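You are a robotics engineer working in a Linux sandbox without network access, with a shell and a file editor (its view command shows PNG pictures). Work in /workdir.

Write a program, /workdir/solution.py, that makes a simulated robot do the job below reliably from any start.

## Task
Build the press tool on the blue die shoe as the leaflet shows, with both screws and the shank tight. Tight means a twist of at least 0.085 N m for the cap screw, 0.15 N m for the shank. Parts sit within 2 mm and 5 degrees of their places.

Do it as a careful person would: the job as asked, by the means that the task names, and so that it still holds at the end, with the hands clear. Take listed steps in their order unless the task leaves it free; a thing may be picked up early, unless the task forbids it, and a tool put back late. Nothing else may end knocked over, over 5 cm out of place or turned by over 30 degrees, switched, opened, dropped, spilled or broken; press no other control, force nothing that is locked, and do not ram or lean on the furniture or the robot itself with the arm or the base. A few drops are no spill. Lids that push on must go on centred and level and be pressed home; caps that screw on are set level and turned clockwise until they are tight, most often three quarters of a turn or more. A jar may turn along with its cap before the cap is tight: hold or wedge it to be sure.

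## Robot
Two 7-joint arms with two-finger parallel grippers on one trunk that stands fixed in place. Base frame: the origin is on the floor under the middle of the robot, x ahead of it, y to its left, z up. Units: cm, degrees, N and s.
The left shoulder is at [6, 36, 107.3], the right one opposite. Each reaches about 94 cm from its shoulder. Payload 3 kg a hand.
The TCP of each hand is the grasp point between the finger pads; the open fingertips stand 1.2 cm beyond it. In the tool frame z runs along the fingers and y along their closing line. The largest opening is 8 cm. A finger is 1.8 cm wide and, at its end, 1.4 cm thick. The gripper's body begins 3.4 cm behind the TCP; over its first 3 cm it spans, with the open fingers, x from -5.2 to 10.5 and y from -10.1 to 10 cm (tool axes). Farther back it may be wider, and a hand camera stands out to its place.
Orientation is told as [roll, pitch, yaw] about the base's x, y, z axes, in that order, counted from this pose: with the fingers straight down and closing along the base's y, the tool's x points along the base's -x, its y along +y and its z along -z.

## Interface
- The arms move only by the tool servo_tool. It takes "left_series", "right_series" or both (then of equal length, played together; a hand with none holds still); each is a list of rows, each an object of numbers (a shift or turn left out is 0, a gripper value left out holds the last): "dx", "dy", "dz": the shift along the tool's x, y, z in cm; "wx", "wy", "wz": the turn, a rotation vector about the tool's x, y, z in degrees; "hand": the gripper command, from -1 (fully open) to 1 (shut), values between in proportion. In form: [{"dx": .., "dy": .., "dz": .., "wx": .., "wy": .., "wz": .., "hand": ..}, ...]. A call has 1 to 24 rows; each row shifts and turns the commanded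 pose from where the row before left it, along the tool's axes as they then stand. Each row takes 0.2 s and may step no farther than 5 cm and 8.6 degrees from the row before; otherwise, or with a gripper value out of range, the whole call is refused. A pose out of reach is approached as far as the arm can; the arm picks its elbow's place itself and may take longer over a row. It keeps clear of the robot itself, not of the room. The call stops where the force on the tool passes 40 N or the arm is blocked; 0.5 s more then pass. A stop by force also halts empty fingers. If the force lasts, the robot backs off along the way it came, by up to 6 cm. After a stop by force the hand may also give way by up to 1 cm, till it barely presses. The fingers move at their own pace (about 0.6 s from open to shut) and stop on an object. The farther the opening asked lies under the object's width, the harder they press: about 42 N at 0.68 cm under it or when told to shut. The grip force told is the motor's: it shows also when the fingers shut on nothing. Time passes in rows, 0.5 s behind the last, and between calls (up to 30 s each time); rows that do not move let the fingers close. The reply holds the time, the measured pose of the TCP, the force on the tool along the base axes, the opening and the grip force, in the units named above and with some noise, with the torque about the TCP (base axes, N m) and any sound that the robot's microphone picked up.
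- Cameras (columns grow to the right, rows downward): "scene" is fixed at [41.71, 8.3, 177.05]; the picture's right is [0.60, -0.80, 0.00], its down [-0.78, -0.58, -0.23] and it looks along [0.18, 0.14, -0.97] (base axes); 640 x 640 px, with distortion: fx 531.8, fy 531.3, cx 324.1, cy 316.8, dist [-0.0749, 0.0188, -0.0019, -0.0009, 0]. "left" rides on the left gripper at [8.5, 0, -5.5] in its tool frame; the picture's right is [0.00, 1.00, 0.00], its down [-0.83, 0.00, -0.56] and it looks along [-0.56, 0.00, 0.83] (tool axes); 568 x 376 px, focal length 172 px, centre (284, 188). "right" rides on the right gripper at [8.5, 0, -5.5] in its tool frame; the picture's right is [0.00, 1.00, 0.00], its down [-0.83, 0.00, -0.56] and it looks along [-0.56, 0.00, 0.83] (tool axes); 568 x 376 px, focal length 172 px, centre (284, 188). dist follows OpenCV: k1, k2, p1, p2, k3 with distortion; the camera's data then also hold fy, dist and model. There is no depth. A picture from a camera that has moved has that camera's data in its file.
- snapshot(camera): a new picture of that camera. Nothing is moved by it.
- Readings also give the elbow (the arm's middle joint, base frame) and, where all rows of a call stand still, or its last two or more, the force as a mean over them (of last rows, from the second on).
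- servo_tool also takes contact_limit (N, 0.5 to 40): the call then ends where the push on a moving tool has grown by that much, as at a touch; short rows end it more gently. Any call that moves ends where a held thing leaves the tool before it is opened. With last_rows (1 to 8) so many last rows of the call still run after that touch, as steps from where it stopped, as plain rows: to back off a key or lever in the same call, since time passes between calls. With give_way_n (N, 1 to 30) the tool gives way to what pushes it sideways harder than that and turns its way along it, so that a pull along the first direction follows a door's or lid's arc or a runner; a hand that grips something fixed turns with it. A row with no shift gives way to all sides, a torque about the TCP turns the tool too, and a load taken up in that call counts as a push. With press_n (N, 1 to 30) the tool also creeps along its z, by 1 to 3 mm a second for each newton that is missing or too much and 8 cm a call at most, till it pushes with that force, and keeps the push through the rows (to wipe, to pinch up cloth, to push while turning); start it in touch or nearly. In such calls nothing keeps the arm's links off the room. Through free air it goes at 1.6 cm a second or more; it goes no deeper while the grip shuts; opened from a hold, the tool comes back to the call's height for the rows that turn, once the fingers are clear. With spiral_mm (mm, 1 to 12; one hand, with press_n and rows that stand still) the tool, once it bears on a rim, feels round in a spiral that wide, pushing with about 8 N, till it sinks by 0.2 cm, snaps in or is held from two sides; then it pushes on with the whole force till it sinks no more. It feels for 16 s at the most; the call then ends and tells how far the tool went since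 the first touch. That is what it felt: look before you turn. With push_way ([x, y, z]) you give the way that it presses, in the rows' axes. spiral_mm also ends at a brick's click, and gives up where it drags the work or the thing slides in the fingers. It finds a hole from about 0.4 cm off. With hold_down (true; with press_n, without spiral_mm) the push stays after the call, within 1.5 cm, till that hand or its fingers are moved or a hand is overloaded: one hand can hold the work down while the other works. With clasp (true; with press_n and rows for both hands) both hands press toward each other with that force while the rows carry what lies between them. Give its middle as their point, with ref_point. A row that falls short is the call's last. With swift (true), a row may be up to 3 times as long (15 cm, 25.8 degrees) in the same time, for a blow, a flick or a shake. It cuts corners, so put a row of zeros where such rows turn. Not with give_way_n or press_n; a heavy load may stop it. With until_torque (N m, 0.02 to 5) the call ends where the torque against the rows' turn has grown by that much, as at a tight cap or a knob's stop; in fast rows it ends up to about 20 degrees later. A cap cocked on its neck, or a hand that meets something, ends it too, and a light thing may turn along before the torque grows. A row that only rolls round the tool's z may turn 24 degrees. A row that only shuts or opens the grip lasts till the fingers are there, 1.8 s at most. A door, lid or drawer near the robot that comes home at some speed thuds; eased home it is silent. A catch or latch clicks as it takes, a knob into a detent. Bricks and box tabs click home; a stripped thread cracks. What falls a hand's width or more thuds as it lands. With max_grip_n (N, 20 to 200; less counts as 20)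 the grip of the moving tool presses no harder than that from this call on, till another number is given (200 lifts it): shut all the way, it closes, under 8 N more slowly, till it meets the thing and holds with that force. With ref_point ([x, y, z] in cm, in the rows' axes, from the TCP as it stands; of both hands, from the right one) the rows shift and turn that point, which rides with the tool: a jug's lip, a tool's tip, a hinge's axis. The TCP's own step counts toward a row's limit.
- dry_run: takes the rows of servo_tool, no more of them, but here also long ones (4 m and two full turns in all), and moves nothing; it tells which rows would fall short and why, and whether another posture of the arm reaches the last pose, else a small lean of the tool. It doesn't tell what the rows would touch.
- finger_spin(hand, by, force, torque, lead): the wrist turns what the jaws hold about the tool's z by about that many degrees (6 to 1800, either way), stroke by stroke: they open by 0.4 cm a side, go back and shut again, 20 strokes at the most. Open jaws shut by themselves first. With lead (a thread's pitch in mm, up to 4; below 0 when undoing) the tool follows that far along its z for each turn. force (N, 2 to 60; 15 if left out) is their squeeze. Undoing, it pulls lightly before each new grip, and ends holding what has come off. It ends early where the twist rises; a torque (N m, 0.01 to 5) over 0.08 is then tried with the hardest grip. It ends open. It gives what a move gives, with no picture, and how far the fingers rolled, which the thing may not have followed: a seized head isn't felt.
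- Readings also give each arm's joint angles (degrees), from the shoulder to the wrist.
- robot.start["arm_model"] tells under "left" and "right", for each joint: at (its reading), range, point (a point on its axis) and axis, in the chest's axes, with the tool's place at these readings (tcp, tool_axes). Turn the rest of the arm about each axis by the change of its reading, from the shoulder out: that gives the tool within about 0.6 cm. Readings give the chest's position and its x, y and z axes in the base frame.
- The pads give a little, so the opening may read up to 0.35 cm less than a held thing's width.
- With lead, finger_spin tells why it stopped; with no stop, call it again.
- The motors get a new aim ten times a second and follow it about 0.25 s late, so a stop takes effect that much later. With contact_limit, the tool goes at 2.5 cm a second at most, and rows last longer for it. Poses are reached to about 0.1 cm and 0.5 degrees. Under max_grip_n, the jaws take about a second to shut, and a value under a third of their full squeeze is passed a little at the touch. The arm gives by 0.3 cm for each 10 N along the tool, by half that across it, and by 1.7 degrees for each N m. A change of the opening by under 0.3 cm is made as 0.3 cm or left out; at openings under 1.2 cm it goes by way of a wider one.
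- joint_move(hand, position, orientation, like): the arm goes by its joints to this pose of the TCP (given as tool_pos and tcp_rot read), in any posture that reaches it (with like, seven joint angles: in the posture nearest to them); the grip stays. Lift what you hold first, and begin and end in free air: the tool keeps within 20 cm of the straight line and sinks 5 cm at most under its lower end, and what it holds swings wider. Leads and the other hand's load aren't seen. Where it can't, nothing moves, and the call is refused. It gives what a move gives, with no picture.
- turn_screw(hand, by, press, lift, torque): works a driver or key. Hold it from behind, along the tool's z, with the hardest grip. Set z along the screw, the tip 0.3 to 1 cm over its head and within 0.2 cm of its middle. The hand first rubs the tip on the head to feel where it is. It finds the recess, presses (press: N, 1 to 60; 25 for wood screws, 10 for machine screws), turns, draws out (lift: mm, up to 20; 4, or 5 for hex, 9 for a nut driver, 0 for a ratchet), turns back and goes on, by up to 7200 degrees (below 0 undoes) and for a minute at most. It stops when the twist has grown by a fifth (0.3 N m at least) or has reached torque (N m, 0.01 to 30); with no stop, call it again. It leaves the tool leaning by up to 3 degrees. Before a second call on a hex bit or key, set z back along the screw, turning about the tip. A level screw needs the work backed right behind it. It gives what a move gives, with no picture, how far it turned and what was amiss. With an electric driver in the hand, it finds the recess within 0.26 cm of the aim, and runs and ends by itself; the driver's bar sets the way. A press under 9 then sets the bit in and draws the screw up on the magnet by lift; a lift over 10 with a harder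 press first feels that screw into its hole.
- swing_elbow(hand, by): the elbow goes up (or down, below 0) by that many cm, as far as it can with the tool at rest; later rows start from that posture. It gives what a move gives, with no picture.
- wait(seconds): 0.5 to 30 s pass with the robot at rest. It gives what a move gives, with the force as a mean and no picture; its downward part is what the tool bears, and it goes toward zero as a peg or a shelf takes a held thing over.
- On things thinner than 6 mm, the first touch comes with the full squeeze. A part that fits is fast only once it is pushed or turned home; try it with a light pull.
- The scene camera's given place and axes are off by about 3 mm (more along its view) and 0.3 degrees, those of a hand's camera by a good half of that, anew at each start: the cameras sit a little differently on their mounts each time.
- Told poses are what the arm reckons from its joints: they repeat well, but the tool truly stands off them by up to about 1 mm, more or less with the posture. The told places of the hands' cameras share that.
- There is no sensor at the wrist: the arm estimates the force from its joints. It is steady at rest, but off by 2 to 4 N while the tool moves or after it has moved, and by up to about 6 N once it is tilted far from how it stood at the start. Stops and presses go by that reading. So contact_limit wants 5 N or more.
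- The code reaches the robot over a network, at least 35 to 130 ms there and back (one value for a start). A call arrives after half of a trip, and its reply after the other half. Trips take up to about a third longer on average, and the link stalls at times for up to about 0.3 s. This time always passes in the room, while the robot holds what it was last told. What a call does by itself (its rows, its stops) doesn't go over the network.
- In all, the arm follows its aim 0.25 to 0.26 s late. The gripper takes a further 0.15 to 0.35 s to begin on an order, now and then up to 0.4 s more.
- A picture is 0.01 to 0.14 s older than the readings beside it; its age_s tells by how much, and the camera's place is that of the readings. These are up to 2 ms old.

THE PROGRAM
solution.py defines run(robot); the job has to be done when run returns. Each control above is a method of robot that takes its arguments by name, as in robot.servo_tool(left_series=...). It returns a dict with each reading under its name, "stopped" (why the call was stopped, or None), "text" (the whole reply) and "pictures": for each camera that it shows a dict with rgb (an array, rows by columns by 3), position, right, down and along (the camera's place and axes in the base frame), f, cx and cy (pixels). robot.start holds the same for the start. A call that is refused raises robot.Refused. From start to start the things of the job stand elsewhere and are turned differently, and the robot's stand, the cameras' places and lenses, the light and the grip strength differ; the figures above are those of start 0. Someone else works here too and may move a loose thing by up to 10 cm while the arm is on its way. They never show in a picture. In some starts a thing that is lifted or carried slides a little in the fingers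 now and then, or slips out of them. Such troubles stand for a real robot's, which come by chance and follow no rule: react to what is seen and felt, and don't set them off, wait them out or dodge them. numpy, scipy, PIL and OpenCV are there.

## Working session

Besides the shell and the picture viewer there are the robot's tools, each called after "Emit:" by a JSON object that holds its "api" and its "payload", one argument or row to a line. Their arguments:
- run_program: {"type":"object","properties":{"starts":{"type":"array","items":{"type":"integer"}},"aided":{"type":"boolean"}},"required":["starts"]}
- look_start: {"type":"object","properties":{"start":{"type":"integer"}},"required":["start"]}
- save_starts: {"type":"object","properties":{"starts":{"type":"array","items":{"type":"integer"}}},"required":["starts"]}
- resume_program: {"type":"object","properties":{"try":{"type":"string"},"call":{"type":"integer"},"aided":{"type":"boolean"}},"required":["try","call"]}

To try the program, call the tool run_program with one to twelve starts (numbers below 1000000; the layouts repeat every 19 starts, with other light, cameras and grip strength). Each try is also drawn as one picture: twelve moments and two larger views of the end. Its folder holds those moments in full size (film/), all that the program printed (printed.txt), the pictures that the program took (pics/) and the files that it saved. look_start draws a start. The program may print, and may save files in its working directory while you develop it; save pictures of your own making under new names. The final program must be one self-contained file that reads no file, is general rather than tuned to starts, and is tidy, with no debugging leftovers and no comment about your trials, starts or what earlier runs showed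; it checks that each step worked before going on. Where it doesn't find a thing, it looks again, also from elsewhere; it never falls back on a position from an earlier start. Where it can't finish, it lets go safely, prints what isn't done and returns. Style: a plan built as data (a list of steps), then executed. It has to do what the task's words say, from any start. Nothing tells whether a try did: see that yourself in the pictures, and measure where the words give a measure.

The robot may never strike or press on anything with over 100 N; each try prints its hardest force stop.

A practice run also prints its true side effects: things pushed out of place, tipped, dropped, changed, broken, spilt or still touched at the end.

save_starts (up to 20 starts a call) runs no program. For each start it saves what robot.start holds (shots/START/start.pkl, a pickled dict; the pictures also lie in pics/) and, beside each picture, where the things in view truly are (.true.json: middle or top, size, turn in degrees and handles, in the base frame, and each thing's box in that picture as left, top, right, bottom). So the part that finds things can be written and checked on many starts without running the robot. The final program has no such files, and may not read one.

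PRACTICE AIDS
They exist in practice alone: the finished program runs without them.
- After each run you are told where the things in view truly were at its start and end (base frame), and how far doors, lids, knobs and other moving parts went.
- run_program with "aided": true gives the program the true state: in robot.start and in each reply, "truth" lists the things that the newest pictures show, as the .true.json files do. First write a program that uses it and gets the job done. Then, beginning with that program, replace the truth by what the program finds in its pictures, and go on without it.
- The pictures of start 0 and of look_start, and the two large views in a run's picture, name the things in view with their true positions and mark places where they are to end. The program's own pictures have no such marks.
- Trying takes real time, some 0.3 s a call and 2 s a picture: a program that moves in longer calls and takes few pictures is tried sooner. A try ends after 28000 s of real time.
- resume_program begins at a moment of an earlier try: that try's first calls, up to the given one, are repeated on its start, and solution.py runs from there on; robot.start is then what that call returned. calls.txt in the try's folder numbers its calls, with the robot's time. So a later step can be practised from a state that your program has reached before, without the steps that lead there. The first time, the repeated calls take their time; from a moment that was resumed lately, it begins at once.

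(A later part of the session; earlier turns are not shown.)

```bash
cd /workdir && cat src/e_arm.py src/f_bench.py
```

```text
# ---------------------------------------------------------------------------------------- moving

# The hand without its fingers, as (lowest corner, highest corner) in the tool frame.
HAND_BOXES = [((-2.0, -10.2, -6), (2.0, 10.2, -3.4)), ((-3.2, -10.4, -10.5), (3.2, 10.4, -6)),
              ((-5.25, -1.7, -8.5), (-2.9, 1.7, -4.4)), ((7.0, -1.3, -8), (10.6, 1.3, -4.7)),
              ((2, -0.6, -10), (7, 0.6, -7))]
WIDEST = 8.0


def hand_clearance(tool, opening, points, wrist):
    """How near the fingers, and the rest of the hand and wrist, come to the points and the bench."""
    def gap(boxes, near):
        low, high = np.array(boxes).transpose(1, 0, 2)[:, :, None]
        local = tool.into(near)
        return np.linalg.norm(np.maximum(np.maximum(low - local, local - high), 0), axis=2).min(initial=9.0)

    def lowest(boxes):
        return tool.pos[2] + (np.array(boxes) * tool.axes[2]).min(1).sum(1).min()

    fingers = finger_boxes(opening)
    balls = [(tool.out([0, 0, -12]), 5.0), (tool.out([0, 0, -17]), 6.0), (wrist, 7.0)]
    return gap(fingers, points[points[:, 2] > lowest(fingers) - 0.05]) * (lowest(fingers) > TABLE), min(
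        gap(HAND_BOXES, points), lowest(HAND_BOXES) - TABLE,
        *[np.linalg.norm(points - middle, axis=1).min(initial=middle[2] - TABLE) - radius for middle, radius in balls])


class Hand:
    """One arm with its gripper and camera."""

    def __init__(self, robot, side):
        self.robot, self.side = robot, side
        self.sign = 1 if side == "left" else -1
        self.reply = robot.start
        model = robot.start["arm_model"][side]
        joints = np.array(model["point"], float)
        self.shoulder = joints[1] + robot.start["chest position"]
        self.arm_length = np.linalg.norm(joints[3] - joints[1]) + np.linalg.norm(joints[4] - joints[3])
        to_tool, last_axis = np.array(model["tcp"]) - joints[5], np.array(model["axis"][6])
        self.wrist_back = abs(to_tool @ last_axis)
        self.wrist_aside = np.linalg.norm(np.cross(to_tool, last_axis))
        self.aim = self.pose
        self.camera_in_tool = self.pose.inverse() @ View(robot.start["pictures"][side]).told
        self.mount = np.zeros(6)

    def read(self, name):
        return np.array(self.reply[f"{self.side}_{name}"], float)

    @property
    def pose(self):
        turned = Rotation.from_euler("xyz", self.read("tcp_rot"), degrees=True).as_matrix()
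        return Pose(self.read("tool_pos"), turned @ FINGERS_DOWN)

    @property
    def opening(self):
        return float(self.read("grip_width"))

    def wrist(self, tool):
        """Where the wrist is when it lies as near to the shoulder as it can."""
        toward = unit(tool.into(self.shoulder) * [1, 1, 0])
        return tool.out(self.wrist_aside * toward - self.wrist_back * UP)

    def spare_reach(self, tool):
        return self.arm_length - np.linalg.norm(self.wrist(tool) - self.shoulder)

    def within_reach(self, tool, spare=0.8):
        """The pose, drawn level toward the shoulder as far as the arm needs it."""
        for _ in range(3):
            tool = tool.shifted(max(spare - self.spare_reach(tool), 0) * unit((self.shoulder - tool.pos) * [1, 1, 0]))
        return tool

    def easy_yaw(self, point):
        """The yaw at which the last joint is in the middle of its range."""
        return bearing(point - self.shoulder) - 55 * self.sign

    def yaw_of(self, tool):
        easy = self.easy_yaw(tool.pos)
        return easy + wrap(bearing(tool.axes[:, 1]) - 90 - easy)

    def way(self, start, end, step, swing=8.0):
        """Poses along a straight line, turning the way that the last joint allows."""
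        yaws = self.yaw_of(start), self.yaw_of(end)
        first, last = turn([0, 0, -yaws[0]]) @ start.axes, turn([0, 0, -yaws[1]]) @ end.axes
        tip = turn_of(first.T @ last)
        count = int(np.ceil(max(np.linalg.norm(end.pos - start.pos) / step,
                                (abs(yaws[1] - yaws[0]) + np.linalg.norm(tip)) / swing, 1)))
        return [Pose(start.pos + t * (end.pos - start.pos),
                     turn([0, 0, yaws[0] + t * (yaws[1] - yaws[0])]) @ first @ turn(t * tip))
                for t in np.arange(1, count + 1) / count]

    def series(self, poses, opening=None):
        """The rows that lead from the aim through the poses."""
        changes = [a.inverse() @ b for a, b in zip([self.aim] + poses, poses)]
        grip = {} if opening is None else {"hand": float(np.clip(1 - 2 * opening / WIDEST, -1, 1))}
        return {f"{self.side}_series": [
            dict(zip(("dx", "dy", "dz", "wx", "wy", "wz"), np.round([*change.pos, *turn_of(change.axes)], 5).tolist()),
                 **grip) for change in changes]}

    def follow(self, poses, opening=None, **options):
        """Plays the poses as rows; gives the reason of a stop, if any."""
        for begin in range(0, len(poses), 24):
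            self.reply = self.robot.servo_tool(**self.series(poses[begin:begin + 24], opening), **options)
            self.aim = self.pose if self.reply["stopped"] else poses[begin:begin + 24][-1]
            if self.reply["stopped"]:
                return self.reply["stopped"]
        return None

    def reaches(self, goals):
        """Whether the arm could go to the goals in turn, coming to each from above."""
        poses = [self.aim]
        for goal in goals:
            above = self.within_reach(goal.shifted(10 * UP), 0.3)
            poses += self.way(poses[-1], above, 99, 110) + [goal, above]
        return "fall short" not in self.robot.dry_run(**self.series(poses[1:-1]))["text"]

    def move(self, *goals, step=4.0, opening=None, point=(0, 0, 0)):
        """Goes through free air, and learns by how much the arm misses its aim at that tool point."""
        poses = [self.aim]
        for goal in goals:
            poses += poses[1:][-1:] + [self.within_reach(pose, 0.2) for pose in self.way(poses[-1], goal, step)]
        poses[-1:] = self.way(poses[-2], poses[-1], 1.5, 4.0) + poses[-1:]
        stopped = self.follow(poses[1:], opening)
        if stopped or np.linalg.norm(self.pose.pos - self.aim.pos) > 1.2:
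            self.aim = self.pose
            raise Trouble(f"the {self.side} arm did not get there: {stopped or 'it fell short'}")
        axes = self.aim.axes @ turn(0.25 * turn_of(self.aim.axes.T @ self.pose.axes))
        self.aim = Pose(0.4 * self.aim.out(point) + 0.6 * self.pose.out(point) - axes @ point, axes)

    def settle(self, goal):
        """Creeps level till the readings agree with the goal."""
        for _ in range(6):
            miss, twist = (goal.pos - self.pose.pos) * [1, 1, 0], turn_of(goal.axes @ self.pose.axes.T) * UP
            if np.linalg.norm(miss) < 0.03 and abs(twist[2]) < 0.35:
                break
            self.follow([Pose(self.aim.pos + 0.8 * miss, turn(0.8 * twist) @ self.aim.axes)])

    def back_off(self, by, step=0.7):
        """Draws back from where it has pressed or turned, and takes its aim from where it comes to rest."""
        self.follow(self.way(self.aim, self.aim.shifted(by), step))
        self.aim = self.pose

    def feel(self, *goals, limit=7.0, step=0.3):
        """Goes slowly by the goals till the push has grown by limit; tells whether it touched."""
        legs = zip((self.aim,) + goals, goals)
        return bool(self.follow([pose for leg in legs for pose in self.way(*leg, step)], contact_limit=limit))

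    def roll(self, start, angle, rate=22.0):
        """Poses from start that only turn about the tool's z."""
        count = int(np.ceil(abs(angle) / rate))
        return [start @ upright(0, 0, 0, angle * k / count) for k in range(count + 1)]

    def fingers(self, opening, **options):
        self.follow([self.aim] * 2, opening, **options)
        return self.opening

    def look(self):
        self.reply = self.robot.snapshot(camera=self.side)
        return View(self.reply["pictures"][self.side], self)

    def calibrate(self, views, shoe):
        """Finds how the camera sits on the hand from the shoe and the fingers; gives the shoe's pose."""
        def shoe_at(x, number):
            return Pose(shoe.pos + x[6:9] + x[10:].reshape(-1, 3)[number], turn([0, 0, x[9]]) @ shoe.axes)

        def misses(x):
            parts = [0.6 * x / slack]
            for number, points, on_shoe, pixels, across, weight in found:
                view = views[number]
                view.remount(x[:6])
                seen = view.project((shoe_at(x, number) if on_shoe else view.tool).out(points))
                parts.append(((seen - pixels) * across).sum(1) * weight)
            return np.concatenate(parts)

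        shoe = Pose(np.r_[shoe.pos[:2], TABLE], shoe.axes)
        shoes = [refine([view], SHOE, shoe, (1, 1, 0.3, 0, 0, 3), search(view, SHOE, shoe, 1.3, range(-3, 4)))[0]
                 for view in views]
        slack = np.array([0.18, 0.18, 0.22] + [0.15] * 3 + [1, 1, 0.06, 2] + [0.03] * 3 * len(views))
        x = np.r_[self.mount, np.zeros(len(slack) - 6)]
        for finger_reach in (0, 0, 3, 2, 1.5):
            found = []
            for number, (view, pose) in enumerate(zip(views, shoes)):
                view.remount(x[:6])
                points, tangents = seen_outline(view, SHOE, pose)
                found.append((number, pose.into(points), True, *view.edges(points, tangents, 2)))
                if finger_reach:
                    points, tangents = finger_outline(view.opening)
                    found.append((number, points, False, *view.edges(
                        view.tool.out(points), tangents @ view.tool.axes.T, finger_reach, masked=False)))
            x = least_squares(misses, x, loss="soft_l1", f_scale=0.3, max_nfev=10).x
            shoes = [shoe_at(x, number) for number in range(len(views))]
        if np.mean(np.abs(misses(x)) < 0.7) < 0.8:
            raise Trouble(f"the pictures of the {self.side} camera do not agree")
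        self.mount = x[:6]
        return Pose(np.r_[shoes[0].pos[:2], TABLE], shoes[0].axes)

# ------------------------------------------------------------------------------ knowing the bench

PLATE_REST = TABLE + 1.4
HIGH = TABLE + 29.0


class Bench:
    """What stands where, and how the hands get about between it."""

    def __init__(self, robot):
        self.robot = robot
        self.hands = [Hand(robot, "left"), Hand(robot, "right")]
        self.chart = Chart()
        self.things = []
        self.leaflets = []
        self.shoe = None
        self.bare = None    # for each cell of the chart, how far the bare bench reaches around it

    def loose(self, kind):
        return [thing for thing in self.things if thing.kind is kind and not thing.built]

    def built(self, kind):
        return [thing for thing in self.things if thing.kind is kind and thing.built]

    def others(self, thing):
        return [other for other in self.things if other is not thing
                and np.linalg.norm(other.pose.pos - thing.pose.pos) < 25]

    def shift(self, thing, pose):
        """Gives a thing a new pose, and what it holds goes along."""
        for other in self.things:
            if other.holder is thing:
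                other.pose = pose @ thing.pose.inverse() @ other.pose
        thing.pose = pose

    def obstacles(self, but=()):
        return np.vstack([thing.pose.out(skin(thing.kind)) for thing in self.things if thing not in but]
                         + [leaflet_skin(pose) for pose in self.leaflets] + [np.zeros((0, 3))])

    def overview(self, aside=0.0):
        """Pictures of the whole bench from both hands and from the scene camera."""
        views = []
        for hand in sorted(self.hands, key=lambda h: h.aim.pos[2]):
            for x in (70, 54):
                self.travel(hand, Pose(np.array([x - aside, 2 + 24 * hand.sign + aside, HIGH]), tool_axes(0)),
                            opening=WIDEST)
                views.append(hand.look())
        return views, View(self.robot.snapshot(camera="scene")["pictures"]["scene"])

    def survey(self, aside=0.0):
        """Finds anew all that is not built in yet."""
        views, scene = self.overview(aside)
        self.leaflets = find_leaflets(views + [scene], self.chart) or self.leaflets
        if self.shoe is None:
            for pose in find_boxes(views, SHOE, TABLE, self.chart)[:1]:
                self.shoe = Thing(SHOE, pose, built=True)
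                self.things = [self.shoe] + [Thing(kind, pose @ upright(*place), True, self.shoe)
                                             for kind, place in SHOE_FIXINGS]
        green = (self.chart.paint(views, "green", TABLE)[0] > 0.5).astype(np.uint8)
        self.bare = cv2.distanceTransform(cv2.medianBlur(green, 5), cv2.DIST_L2, 3) * self.chart.cell
        self.things = [thing for thing in self.things if thing.built]
        for pose in find_boxes(views, BLOCK, TABLE, self.chart)[:1]:
            self.add_block(views, pose)
        self.add_plates(views)
        for kind in (BUSH, SPRING):
            poses = [pose for pose in find_blobs(views + [scene], kind) if not self.taken(pose.pos)]
            self.things += [Thing(kind, pose) for pose in poses[:2 - len(self.built(kind))]]
        for pose in find_blobs(views + [scene], DRIVER)[:1]:
            view = max(views, key=lambda v: v.shows(pose.out(skin(STAND))).mean() ** 3 * v.scale(pose.pos))
            stand = Thing(STAND, search(view, STAND, pose, 2.0, range(0, 90, 3), [Thing(DRIVER, pose)]))
            self.things += [stand, Thing(DRIVER, stand.pose @ DRIVER_IN_STAND, holder=stand)]

    def taken(self, point):
        """Whether a known flat thing covers this place."""
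        return any(thing.kind.box and (np.abs(thing.pose.into(point)[:2]) < np.divide(thing.kind.box, 2)).all()
                   for thing in self.things)

    def add_block(self, views, pose):
        def stocked(block):
            return [Thing(kind, block.pose @ upright(*place), holder=block) for kind, place in BLOCK_PLACES]

        def evidence(thing):
            scores = []
            for view in near:
                points, tangents = seen_outline(view, thing.kind, thing.pose, [thing.holder])
                scores.append(edge_score(view, points, tangents, nudges).max())
            return np.mean(scores)

        near = sorted(views, key=lambda view: np.linalg.norm(view.camera.pos - pose.pos))[:2]
        nudges = np.array([(x, y, 0) for x in np.arange(-0.4, 0.5, 0.2) for y in np.arange(-0.4, 0.5, 0.2)])
        block = max((Thing(BLOCK, pose @ upright(0, 0, 0, yaw)) for yaw in (0, 180)),
                    key=lambda trial: sum(map(evidence, stocked(trial))))
        self.things.append(block)
        for kind in (PILLAR, PUNCH, SCREW, SHANK):
            stock = sorted((thing for thing in stocked(block) if thing.kind is kind), key=evidence)
            self.things += stock[len(self.built(kind)):]

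    def add_plates(self, views):
        def brightness(pose):
            points = pose.out([(x, y, 1.0) for x in (-5, -2.6, 0, 2.6, 5) for y in (-1, 1)])
            return np.median(np.concatenate([sample(view.hsv, view.project(points))[view.shows(points), 2]
                                             for view in views]))

        for kinds in ((BRIDGE,), (PUNCH_PLATE, STRIPPER)):
            kinds = [kind for kind in kinds if not self.built(kind)]
            if kinds:
                poses = [pose for pose in find_boxes(views, kinds[0], PLATE_REST, self.chart, 4)
                         if not self.taken(pose.pos)]
                self.things += [Thing(*pair) for pair in zip(kinds, sorted(poses[:len(kinds)], key=brightness))]

    def sockets(self, thing):
        """The free holes in the block or the stand that take this thing: its pose there, and the holder."""
        holes = [(stand.pose @ DRIVER_IN_STAND, stand) for stand in self.loose(STAND) if thing.kind is DRIVER]
        holes += [(block.pose @ upright(*place), block) for block in self.loose(BLOCK)
                  for kind, place in BLOCK_PLACES if kind is thing.kind]
        return [(pose, holder) for pose, holder in holes if all(
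            other is thing or np.linalg.norm(other.pose.pos - pose.pos) > 1 for other in self.loose(thing.kind))]

    def free_spots(self, thing):
        """A few places on the bare bench near the shoe, those with the most room first."""
        spots = self.chart.points(TABLE)[::6, ::6].reshape(-1, 3)
        room = np.minimum(self.bare[::6, ::6].ravel(), KDTree(self.obstacles([thing])[:, :2]).query(spots[:, :2])[0])
        away = np.linalg.norm((spots[:, :2] - [60, self.shoe.pose.pos[1]]) * [1, 0.6], axis=1)
        merit = np.where((room > 4) & (spots[:, 0] > 44), np.minimum(room, 10) - (away / 9) ** 2, -np.inf)
        found = []
        while len(found) < 4 and np.isfinite(merit.max()):
            found.append(spots[merit.argmax()])
            merit[np.linalg.norm(spots - found[-1], axis=1) < 7] = -np.inf
        return found

    def headroom(self, hand, tools, load=None):
        """The least height of the TCP at which hand and load, placed like these tools, clear all things."""
        def cells(points):
            return tuple(np.clip(np.round(points[:, :2] + [0, 100]).astype(int), 0, 199).T)

        points, heights = self.obstacles([load and load.thing]), np.full((200, 200), TABLE)
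        np.maximum.at(heights, cells(points), points[:, 2])
        heights = cv2.dilate(heights, cv2.getStructuringElement(cv2.MORPH_ELLIPSE, (7, 7)))
        body = np.vstack([box_points(*box, 3) for box in HAND_BOXES + finger_boxes(0) + finger_boxes(6)])
        carried = load.hold.into(skin(load.thing.kind)) if load else np.zeros((0, 3))
        needs = []
        for tool in map(hand.within_reach, tools):
            parts = np.vstack([tool.out(body), tool.out(carried) - UP, arc(hand.wrist(tool) - 6 * UP, 4, 8)[0]])
            needs.append((heights[cells(parts)] - parts[:, 2]).max() + tool.pos[2])
        return max(needs) + 1.5

    def travel(self, hand, goal, load=None, opening=None):
        """Up, over all that is near the way, and down to the goal."""
        start = hand.aim
        height = max(self.headroom(hand, [start] + hand.way(start, goal, 2, 10), load), start.pos[2], goal.pos[2])
        corners = [Pose(np.r_[pose.pos[:2], height], pose.axes) for pose in (start, goal) if pose.pos[2] < height - 0.1]
        hand.move(*corners, goal, opening=opening)

    def parking(self, hand):
        """Where a hand waits: high up at its own side, the right one clear of the wall."""
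        spot = (52, 56) if hand.sign > 0 else (58, self.shoe.pose.pos[1] - 40)
        return Pose(np.array([*spot, HIGH + 2]), tool_axes(0))

    def make_room(self, hand):
        other = self.hands[hand.sign > 0]
        if np.linalg.norm(other.aim.pos - self.parking(other).pos) > 3:
            self.travel(other, self.parking(other))

    def apart(self, hand, point):
        """How far a point is from where the other hand waits."""
        return hand.sign * (point[1] - self.parking(self.hands[hand.sign > 0]).pos[1])

    def hand_for(self, point):
        """A hand that reaches the point with its fingers straight down, the nearer one if both do."""
        hand = max(self.hands, key=lambda hand: (
            self.apart(hand, point) > 25, min(hand.spare_reach(Pose(point, FINGERS_DOWN)), 2.5),
            -np.linalg.norm(hand.aim.pos - point)))
        self.make_room(hand)
        return hand

    def look_around(self, hand, point, height, yaws=(-115, 0, 115), load=None):
        """Pictures of a point from several sides, with the TCP that far over it."""
        easy, views = hand.easy_yaw(point), []
        for yaw in sorted(yaws, reverse=hand.yaw_of(hand.aim) > easy + np.mean(yaws)):
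            tool = hand.within_reach(Pose(point + height * UP, tool_axes(easy + yaw)), 1.0)
            tool.pos[2] = max(tool.pos[2], self.headroom(hand, [tool], load))
            self.travel(hand, hand.within_reach(tool), load, None if load else WIDEST)
            views.append(hand.look())
            for sheet in map(leaflet_skin, self.leaflets):
                if views[-1].shows(sheet).any():
                    views[-1].cover(sheet[views[-1].camera.into(sheet)[:, 2] > 0.3])
        return views


# -------------------------------------------------------------------------------- choosing grips

LEANS = (0, 8, -8, 14, -14, 20, -20, 27, -27, -34, -42)
TAKING_GAP, LEAVING_GAP = 1.3, 0.7    # how much wider than a part the fingers open


@dataclass(eq=False)
class Grasp:
    hand: Hand
    thing: Thing
    hold: Pose       # the tool in the thing's frame
    tools: list      # the tool's poses where it takes the thing and at the goals
    cost: float


def holds(thing, lean):
    """The ways in which a tool with this lean may sit on a thing as it stands or lies, with their costs."""
    kind, pose, axes = thing.kind, thing.pose, tool_axes(0, lean)
    tips = np.abs(axes[2]) @ [0.9, 0, 1.2]
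    if kind.box or pose.tilt < 15:
        for x in (0, -1.5, 1.5) if kind.box else (0,):
            yield 4 * abs(x), Pose(np.array([x - 0.35 * bool(kind.box), 0, kind.grip + max(tips - 1.2, 0)]), axes)
        return
    low, high, radius = kind.drums[-1]
    waist = high - min((high - low) / 2, 1.3)
    for way_up in [pose] + [pose @ Pose(kind.height * UP, turn([0, 180, 0]))] * kind.reversible:
        for along in np.arange(waist, min(waist - 0.1, low + 2.5), -1.6):
            spot = way_up.out(along * UP) + max(tips + 0.12 - radius, 0) * UP
            for yaw in bearing(pose.axes[:, 2]) + np.array([0, 180]):
                yield 0.5 * (waist - along), way_up.inverse() @ Pose(spot, tool_axes(yaw, lean))


class Planner(Bench):
    """Chooses the hand and the grip for a thing."""

    def __init__(self, robot):
        super().__init__(robot)
        self.failed = []    # (hand, tool pose) of each stance that has not worked

    def stance_cost(self, hand, tool, opening, points):
        """How awkward a tool pose is; infinite where it is out of reach or too near to something."""
        lean = 180 - tool.tilt
        if lean > 64 or abs(tool.axes[2, 1]) > 0.5:
            return np.inf
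        spare = min(hand.spare_reach(tool), hand.spare_reach(tool.shifted(8 * UP)))
        twist = abs(hand.yaw_of(tool) - hand.easy_yaw(tool.pos))
        apart = min(self.apart(hand, tool.pos), self.apart(hand, hand.wrist(tool)))
        if spare < 0.45 or twist > 135 or apart < 23:
            return np.inf
        fingers, body = hand_clearance(tool, opening, points, hand.wrist(tool))
        if fingers < 0.08 or body < 0.4:
            return np.inf
        failures = sum(other is hand and np.linalg.norm(tried.pos - tool.pos) < 1.2
                       and np.linalg.norm(tried.axes - tool.axes) < 0.4 for other, tried in self.failed)
        return (lean / 6 + 4 * max(1.5 - spare, 0) + (twist / 90) ** 2 + 0.1 * max(34 - apart, 0)
                + 12 * max(0.6 - fingers, 0) + 4 * max(1.6 - body, 0) + 10 * failures)

    def best_stance(self, hand, thing, pose, hold, gap, points=None):
        """The cheapest tool pose that holds the thing at pose, turned any way that it may be, with its cost."""
        points = self.obstacles([thing]) if points is None else points
        points = points[np.linalg.norm(points - pose.pos, axis=1) < 32]
        tools = [pose @ upright(0, 0, 0, yaw) @ hold for yaw in thing.kind.turns]
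        return min(((self.stance_cost(hand, tool, thing.kind.width + gap, points), tool) for tool in tools),
                   key=lambda stance: stance[0])

    def cheapest_grasp(self, things, goals, leans):
        best = Grasp(None, None, None, [], np.inf)
        obstacles = {thing: self.obstacles([thing]) for thing in things}
        for lean, thing, hand in product(leans, things, self.hands):
            for cost, hold in holds(thing, lean):
                tools = []
                for pose, gap in [(thing.pose, TAKING_GAP)] + [(goal, LEAVING_GAP) for goal in goals]:
                    if cost + abs(lean) / 6 * (not tools) >= best.cost:
                        break
                    extra, tool = self.best_stance(hand, thing, pose, hold, gap, obstacles[thing])
                    cost, tools = cost + extra, tools + [tool]
                else:
                    best = min(best, Grasp(hand, thing, hold, tools, cost), key=lambda grasp: grasp.cost)
        return best if best.hand else None

    def plan_grasp(self, things, goals, leans=LEANS):
        """The best way to take one of the things and bring it to the goals without a new grip, or None."""
        for _ in range(8):
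            grasp = self.cheapest_grasp(things, goals, leans)
            if not grasp or all(tool.tilt > 165 for tool in grasp.tools):
                return grasp
            self.make_room(grasp.hand)
            for count in range(1, len(grasp.tools) + 1):
                if not grasp.hand.reaches(grasp.tools[:count]):
                    self.failed.append((grasp.hand, grasp.tools[count - 1]))
                    break
            else:
                return grasp
        return None

    def plan_relay(self, thing):
        """A way to move a thing to the bare bench, to stand there or to lie handily; gives grasp and pose."""
        kind, spots = thing.kind, self.free_spots(thing)
        choices = [[resting(kind, spot, yaw) for spot in spots for yaw in ((-90, 0) if kind.box else (0,))]] * kind.stands
        if not kind.box:
            choices += [[resting(kind, spot, yaw, 24) for spot in spots for yaw in (0, -60, 60)]] * kind.stands
            choices.append(self.handy_lies(thing, spots))
        for pose in chain(*choices):
            if grasp := self.plan_grasp([thing], [pose]):
                return grasp, pose
        raise Trouble(f"the {kind.name} cannot be taken from where it is")

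    def handy_lies(self, thing, spots):
        """Poses in which a round part may lie so that a hand leaning toward its top can take it, best first."""
        points, found = self.obstacles([thing]), []
        for spot, yaw in product(spots, range(0, 360, 30)):
            pose = resting(thing.kind, spot, yaw, lying_tilt(thing.kind))
            tool = pose @ next(holds(Thing(thing.kind, pose), LEANS[-1]))[1]
            found.append((min(self.stance_cost(hand, tool, WIDEST, points) for hand in self.hands), pose))
        yield from [pose for cost, pose in sorted(found, key=lambda entry: entry[0])[:6] if np.isfinite(cost)]
```

```bash
cd /workdir && cat src/g_handling.py src/h_screws.py src/i_plan.py
```

```text
# ---------------------------------------------------------------------------------- handling parts

@dataclass(frozen=True)
class Seat:
    """A part's place in the press tool."""
    kind: Kind
    x: float         # along the shoe
    guide: Kind      # the part that shows where it goes in
    entry: float     # how far over its place it begins to go in

    def on(self, kind):
        """Its pose in the frame of the shoe, or of a plate under it."""
        return upright(self.x, 0, LEVEL[self.kind] - LEVEL[kind])

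    def __str__(self):
        return f"the {'' if not self.x else 'left ' if self.x < 0 else 'right '}{self.kind.name}"


# Height of each part's foot over the shoe's foot, once it is put in.
LEVEL = {SHOE: 0.0, PILLAR: 0.5, BUSH: 1.5, STRIPPER: 3.7, SPRING: 4.5, PUNCH_PLATE: 7.5, PUNCH: 4.0,
         BRIDGE: 8.7, SCREW: 8.65, SHANK: 10.05}


class Fitter(Bench):
    """Takes parts and puts them into their places."""

    def __init__(self, robot):
        super().__init__(robot)
        self.load = None

    def others(self, thing):
        return [other for other in self.things if other is not thing
                and np.linalg.norm(other.pose.pos - thing.pose.pos) < 25]

    def find_all(self):
        wanted = {PILLAR: 2, BUSH: 2, SPRING: 2, STRIPPER: 1, PUNCH_PLATE: 1, BRIDGE: 1, DRIVER: 1}
        for aside in (0, 6, -6):
            self.survey(aside)
            if self.shoe and all(len(self.loose(kind) + self.built(kind)) == n for kind, n in wanted.items()):
                return
        if not self.shoe:
            raise Trouble("the die shoe is not to be seen")

    def calibrate(self):
        for hand in self.hands[::-1]:
            self.make_room(hand)
            views = []
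            for yaw, height, opening in ((0, 14.5, WIDEST), (-100 * hand.sign, 12, 4.5), (0, 10, 1.5)):
                over = Pose(self.shoe.pose.out(height * UP), tool_axes(yaw))
                self.travel(hand, hand.within_reach(over, 2), opening=opening)
                views.append(hand.look())
            self.shoe.pose = hand.calibrate(views, self.shoe.pose)

    def sight(self, views, thing, spread, near=None):
        """The pose of an upright thing as the views show it, or None if it is not there."""
        kind, others, near = thing.kind, self.others(thing), near or thing.pose
        swing = int(2 + 3 * spread) if kind.box else 0
        start = search(views[-1], kind, near, spread, range(-swing, swing + 1), others)
        pose, support = refine(views, kind, near, (spread, spread, 0, 0, 0, swing), start, others)
        return pose if support > 0.4 else None

    def sight_leaning(self, views, thing, socket, depth, spread):
        """The pose of a rod that may lean in its hole, or None; socket is its pose when upright."""
        others, pivot = self.others(thing), Pose(socket.out(depth / 2 * UP))
        shift = search(views[-1], thing.kind, socket, spread, others=others).pos - socket.pos
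        lean = turn(np.degrees(np.cross(UP, shift)) / (0.75 * thing.kind.height - depth / 2))
        start = Pose(pivot.pos, lean) @ pivot.inverse() @ socket
        pose, support = refine(views, thing.kind, socket, (0.02, 0.02, 0.03, 2, 2, 0), start, others, pivot)
        return pose if support > 0.4 else None

    def sight_loose(self, views, thing, spread):
        """Brings a loose thing's pose up to date, with that of what it stands in."""
        if thing.kind is DRIVER:
            stand = self.loose(STAND)[0]
            self.sight_loose(views, stand, spread)
            pose = self.sight_leaning(views, thing, stand.pose @ DRIVER_IN_STAND, 3.5, 0.6)
        elif thing.holder:
            self.sight_loose(views, thing.holder, spread)
            pose = self.sight(views, thing, 0.12)
        else:
            pose = self.sight(views, thing, spread)
        if not pose:
            raise Trouble(f"the {thing.kind.name} is no longer where it was")
        for other in self.things:
            if other.holder is thing:
                other.pose = pose @ thing.pose.inverse() @ other.pose
        thing.pose = pose

    def take(self, grasp):
        """Looks at a thing twice on the way down, grips it and lifts it."""
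        hand, thing, kind = grasp.hand, grasp.thing, grasp.thing.kind
        self.make_room(hand)
        clear = kind.height - kind.grip + 2.0
        self.travel(hand, (thing.pose @ grasp.hold).shifted((clear + 6) * UP), opening=kind.width + TAKING_GAP)
        views = [hand.look()]
        self.sight_loose(views, thing, 1.0)
        hand.move((thing.pose @ grasp.hold).shifted(clear * UP))
        views.append(hand.look())
        self.sight_loose(views[1:], thing, 0.25)
        tool, axis = thing.pose @ grasp.hold, thing.pose.axes[:, 2]
        if hand.feel(tool.shifted((clear - 0.3) * axis), tool, limit=8, step=0.5) and hand.pose.pos[2] > tool.pos[2] + 0.25:
            raise Trouble(f"the fingers met something over the {kind.name}")
        hand.fingers(0)
        grasp.hold = self.between_pads(kind, hand.pose.inverse() @ thing.pose).inverse()
        self.load, thing.holder = grasp, None
        self.check_grip()
        if hand.feel(hand.aim.shifted((4.0 if kind is DRIVER else 2.5) * axis), limit=18, step=0.5):
            self.check_grip()
            raise Trouble(f"the {kind.name} does not come free")

    @staticmethod
    def between_pads(kind, held):
        """A part's pose in the tool frame once the pads have centred it."""
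        if kind.box:
            righting = np.cross(held.axes[:, 1] * np.sign(held.axes[1, 1]), [0, 1, 0])
        else:
            righting = np.cross(held.axes[:, 2], unit(held.axes[:, 2] * [1, 0, 1]))
        return Pose(held.pos * [1, 0, 1], turn(np.degrees(righting)) @ held.axes)

    def check_grip(self):
        hand, thing = self.load.hand, self.load.thing
        thing.pose = hand.pose @ self.load.hold.inverse()
        if abs(hand.opening + 0.1 - thing.kind.width) > 0.3:
            raise Trouble(f"the {thing.kind.name} is not in the fingers")

    def check_load(self, view):
        """Sees whether the load has slid in the fingers."""
        self.check_grip()
        thing, tool = self.load.thing, view.tool
        kind, others = thing.kind, self.others(thing)
        slack = (0.1, 0.04, 0.1, 0.5, 1, 0.5) if kind.box else (0.02, 0.03, 0.05, 0.2, 0.2, 0)
        pose, support = refine([view], kind, thing.pose, slack, None, others, tool)
        if support > 0.5:
            self.load.hold, thing.pose = pose.inverse() @ tool, pose

    def tool_for(self, goal, stance):
        """The tool pose nearest to stance that holds the load at goal."""
        now = stance @ self.load.hold.inverse()
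        change = turn(np.degrees(np.cross(now.axes[:, 2], goal.axes[:, 2])))
        if self.load.thing.kind.box:
            change = turn([0, 0, wrap(goal.yaw - now.yaw, 180)]) @ change
        return Pose(goal.pos, change @ now.axes) @ self.load.hold

    def bring(self, stance, entry, aim):
        """Carries the load to just over where it goes in; aim(views) tells that pose. Gives the tool's pose for it."""
        hand, thing = self.load.hand, self.load.thing
        aside = stance.axes[:, 1] * np.sign(stance.into(hand.shoulder)[1]) * (4.5 if thing.kind.box else 0)
        rise = 9.0 if thing.kind is BUSH and entry else entry + 3.0
        self.travel(hand, stance.shifted(rise * UP + aside), hang=max(thing.kind.grip, 1.2), load=thing)
        views = []
        for height in (1.5, 0.35):
            views.append(hand.look())
            self.check_load(views[-1])
            goals = aim(views[-1:]) if len(views) == 1 or not thing.kind.box else goals
            tools = [self.tool_for(goal, stance) for goal in goals]
            over = tools[0].shifted((entry + height) * UP)
            hand.move(Pose(np.r_[over.pos[:2], hand.aim.pos[2]], over.axes), over, step=1.5,
                      point=self.load.hold.inverse().pos)
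        return tools

    def lower(self, tool, end, entry):
        """Lowers the load by feel till it sits, with the tool at that pose."""
        hand, kind = self.load.hand, self.load.thing.kind
        hand.feel(tool.shifted((entry + 0.3) * UP), tool.shifted(max(entry - 0.6, 0) * UP), end.shifted(-0.45 * UP))
        stuck = 0
        for _ in range(8):
            self.check_grip()
            short = hand.pose.pos[2] - end.pos[2]
            if short < 0.3:
                return
            if stuck == 1:
                hand.follow([hand.aim] * 4, press_n=10, spiral_mm=3, push_way=(-UP @ hand.aim.axes).tolist())
                hand.aim = hand.pose
            elif stuck < 3:
                hand.feel(hand.aim.shifted(-(short + 0.45) * UP), limit=9, step=0.2)
            stuck = 0 if hand.pose.pos[2] - end.pos[2] < short - 0.1 else stuck + 1
        hand.back_off((entry - short + 1) * UP)
        raise Trouble(f"the {kind.name} does not go in")

    def let_go(self):
        hand, thing = self.load.hand, self.load.thing
        self.check_grip()
        hand.fingers(thing.kind.width + LEAVING_GAP)
        self.load = None
        hand.back_off(3.5 * UP)

    def sight_built(self, views, kind):
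        """The pose of the shoe, or of a plate on it, as this hand sees it from here."""
        pose = self.sight(views, self.built(kind)[0], 0.45)
        if not pose:
            raise Trouble(f"the {kind.name} is not to be made out")
        return pose

    def aim_at(self, seat, views):
        """The poses at which a part goes into its seat and comes to rest there."""
        if seat.guide is not PILLAR:
            return [self.sight_built(views, seat.guide) @ seat.on(seat.guide)] * 2
        shoe = self.sight_built(views, SHOE)
        tops = []
        for pillar in self.built(PILLAR):
            x = PILLAR_X * np.sign(shoe.into(pillar.pose.pos)[0])
            if seat.x in (0, x):
                socket = shoe @ upright(x, 0, LEVEL[PILLAR])
                pose = self.sight_leaning(views, pillar, socket, 1.9, 0.15) or socket
                tops.append((x, 0.7 * socket.into(pose.out(PILLAR.height * UP))[:2]))
        swing = sum(np.degrees(shift[1] / (2 * x)) for x, shift in tops)
        place = shoe @ seat.on(SHOE)
        return place @ upright(*np.mean([shift for _, shift in tops], 0), 0, swing), place

    def fit(self, seat):
        kind, place = seat.kind, self.shoe.pose @ seat.on(SHOE)
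        if not self.load:
            grasps = [grasp for thing in self.loose(kind) if (grasp := self.plan_grasp(thing, place))]
            if not grasps:
                raise Trouble(f"no {kind.name} is to be found within reach")
            self.take(min(grasps, key=lambda grasp: grasp.cost))
        hand, thing = self.load.hand, self.load.thing
        stance = self.best_stance(hand, thing, place, self.load.hold, LEAVING_GAP)[1]
        first, last = self.bring(stance, seat.entry, lambda views: self.aim_at(seat, views))
        self.lower(first, last, seat.entry)
        if kind.box:
            hand.settle(last)
        self.let_go()
        thing.pose, thing.built = place, True
        aside = last.axes[:, 1] * np.sign(last.into(hand.shoulder)[1]) * (3 if kind is BUSH else 0)
        hand.move(hand.aim.shifted(4.5 * UP), hand.aim.shifted(4.5 * UP + aside))
        views = [hand.look()]
        guide = SHOE if seat.guide is PILLAR else seat.guide
        self.sight(views, thing, 0.3, near=self.sight_built(views, guide) @ seat.on(guide))

    def gather(self, kind):
        """Brings the parts that stand too far out to where a hand takes them with ease."""
        place = self.shoe.pose.shifted(SHOE.height * UP)
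        for thing in self.loose(kind):
            if self.plan_grasp(thing, place, leans=(0, 8, -8)):
                continue
            points = self.obstacles([thing])
            spots = [upright(x, self.shoe.pose.pos[1] + y, TABLE) for x in range(48, 72, 3) for y in range(-18, 19, 3)]
            spots.sort(key=lambda spot: 0.1 * np.linalg.norm(spot.pos - place.pos)
                       - min(np.linalg.norm((points - spot.pos)[:, :2], axis=1).min(), 9))
            for spot in spots[:6]:
                if grasp := self.plan_grasp(thing, spot):
                    self.take(grasp)
                    stance = self.best_stance(grasp.hand, thing, spot, grasp.hold, LEAVING_GAP)[1]
                    self.lower(*self.bring(stance, 0, lambda views: [spot] * 2), 0)
                    self.let_go()
                    thing.pose = spot
                    break

# ------------------------------------------------------------------------------------- screwing

STROKE = 280.0
SCREW_TRAVEL, SOCKET_DEPTH = 0.65, 0.4


class Builder(Fitter):
    """Adds what turns: the screws, the shank and the hex driver."""

    def at_seat(self, seat):
        place = self.shoe.pose @ seat.on(SHOE)
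        return min(self.built(seat.kind), key=lambda thing: np.linalg.norm(thing.pose.pos - place.pos))

    def upright_hand(self, point):
        """A hand that reaches the point with its fingers straight down, the nearer one if both do."""
        tool = Pose(point, FINGERS_DOWN)
        return max(self.hands, key=lambda hand: (min(hand.spare_reach(tool), 2.5), -np.linalg.norm(hand.aim.pos - point)))

    def run_down(self, seat, strokes):
        """Turns a screw or the shank down onto the bridge with the fingers."""
        kind, bridge = seat.kind, self.built(BRIDGE)[0]
        grip = [seat.x, 0, BRIDGE.height + (1.5 if kind is SCREW else 2.2)]
        hand = self.upright_hand(bridge.pose.out(grip))
        self.make_room(hand)
        axes = tool_axes(hand.easy_yaw(bridge.pose.out(grip)) + STROKE / 2)
        self.travel(hand, Pose(bridge.pose.out(grip) + 4 * UP, axes), opening=kind.width + 1.0)
        start = Pose(self.sight_built([hand.look()], BRIDGE).out(grip), axes)
        hand.feel(start.shifted(3.5 * UP), start, limit=8, step=0.5)
        for _ in range(strokes):
            hand.follow([hand.aim] + hand.roll(hand.aim.shifted(-0.15 * UP), STROKE), 0)
            hand.follow([hand.aim] + hand.roll(hand.aim.shifted(0.15 * UP), -STROKE), kind.width + 1.0)
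        hand.back_off(4 * UP)
        probe(hand, kind)
        self.at_seat(seat).pose = bridge.pose @ upright(seat.x, 0, BRIDGE.height - kind.drums[-1][0])

    def socket(self, seat, bridge=None):
        """The driver's pose when it sits in a screw's head."""
        return (bridge or self.built(BRIDGE)[0].pose) @ upright(seat.x, 0, BRIDGE.height + 0.6 - SOCKET_DEPTH)

    def swing_range(self, pose):
        """The yaws, clockwise, through which the load can be turned at that pose without a break."""
        hand, thing = self.load.hand, self.load.thing
        points = self.obstacles([thing])
        tools = sorted((pose @ upright(0, 0, 0, yaw) @ self.load.hold for yaw in range(0, 360, 6)), key=hand.yaw_of, reverse=True)
        runs = [[]]
        for tool in tools:
            if np.isfinite(self.stance_cost(hand, tool, thing.kind.width, points)):
                runs[-1].append(tool)
            else:
                runs.append([])
        return max(runs, key=len)

    def tighten(self, seat):
        if not self.load:
            sockets = [self.socket(Seat(SCREW, x, BRIDGE, 0)) for x in (-SCREW_X, SCREW_X)]
            grasp = self.loose(DRIVER) and self.plan_grasp(self.loose(DRIVER)[0], *sockets)
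            if not grasp:
                raise Trouble("no hex driver is to be found within reach")
            self.take(grasp)
        hand = self.load.hand

        def aim(views):
            return [self.socket(seat, self.sight_built(views, BRIDGE))]

        tools = self.swing_range(self.socket(seat))
        spare = max(len(tools) - 30, 0) // 2
        tools = tools[spare:]
        tool, = self.bring(tools[0], SOCKET_DEPTH, aim)
        probe(hand, DRIVER)
        hand.feel(tool.shifted(0.7 * UP), tool.shifted(-0.5 * UP), limit=6, step=0.2)
        hand.follow([Pose(np.r_[hand.aim.pos[:2], tool.pos[2] - 0.1], hand.aim.axes)])
        pivot = Pose((hand.aim @ self.load.hold.inverse()).pos)
        for _ in range(min(len(tools) - 1, 30)):
            hand.follow([pivot @ upright(0, 0, 0, -6) @ pivot.inverse() @ hand.aim])
            if hand.read("ft_torque")[2] > 0.42:
                break
        probe(hand, SCREW)
        hand.follow([pivot @ upright(0, 0, 0, 6) @ pivot.inverse() @ hand.aim])
        hand.back_off(2 * UP)

    def return_driver(self):
        stand = self.loose(STAND)[0]

        def aim(views):
            self.sight_loose(views, stand, 0.5)
            return [stand.pose @ DRIVER_IN_STAND] * 2

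        depth = STAND.height - DRIVER_IN_STAND.pos[2]
        self.lower(*self.bring(stand.pose @ DRIVER_IN_STAND @ self.load.hold, depth, aim), depth)
        self.let_go()

    def clear_hands(self):
        for hand in self.hands:
            self.make_room(hand)


# ------------------------------------------------------------------------------------- the plan

def both(kind, x, guide, entry):
    return [Seat(kind, side * x, guide, entry) for side in (-1, 1)]


STACK = [*both(PILLAR, PILLAR_X, SHOE, 1.9), *both(BUSH, PUNCH_X, SHOE, 0.9), Seat(STRIPPER, 0, PILLAR, 5.8),
         *both(SPRING, PILLAR_X, PILLAR, 5.0), Seat(PUNCH_PLATE, 0, PILLAR, 2.0),
         *both(PUNCH, PUNCH_X, PUNCH_PLATE, 4.7), Seat(BRIDGE, 0, PUNCH_PLATE, 0.9)]
SCREWS = both(SCREW, SCREW_X, BRIDGE, 1.85)
TOP = Seat(SHANK, 0, BRIDGE, 0.45)

PLAN = [
    ("find the parts", Builder.find_all),
    ("measure the cameras", Builder.calibrate),
    *[(f"fetch each far {kind.name}", Builder.gather, kind) for kind in (BUSH, SPRING)],
    *[(f"put in {seat}", Builder.fit, seat) for seat in STACK + SCREWS],
    *[(f"run down {seat}", Builder.run_down, seat, 9) for seat in SCREWS],
    *[(f"tighten {seat}", Builder.tighten, seat) for seat in SCREWS],
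    ("put the hex driver back", Builder.return_driver),
    (f"put in {TOP}", Builder.fit, TOP),
    (f"tighten {TOP}", Builder.run_down, TOP, 6),
    ("take the hands away", Builder.clear_hands),
]


def run(robot):
    builder = Builder(robot)
    for number, (name, action, *details) in enumerate(PLAN):
        for _ in range(3):
            try:
                step(builder, name)
                action(builder, *details)
                break
            except Trouble as trouble:
                print(f"{name}: {trouble}")
                if builder.load:
                    return
                builder.find_all()
        else:
            return
```

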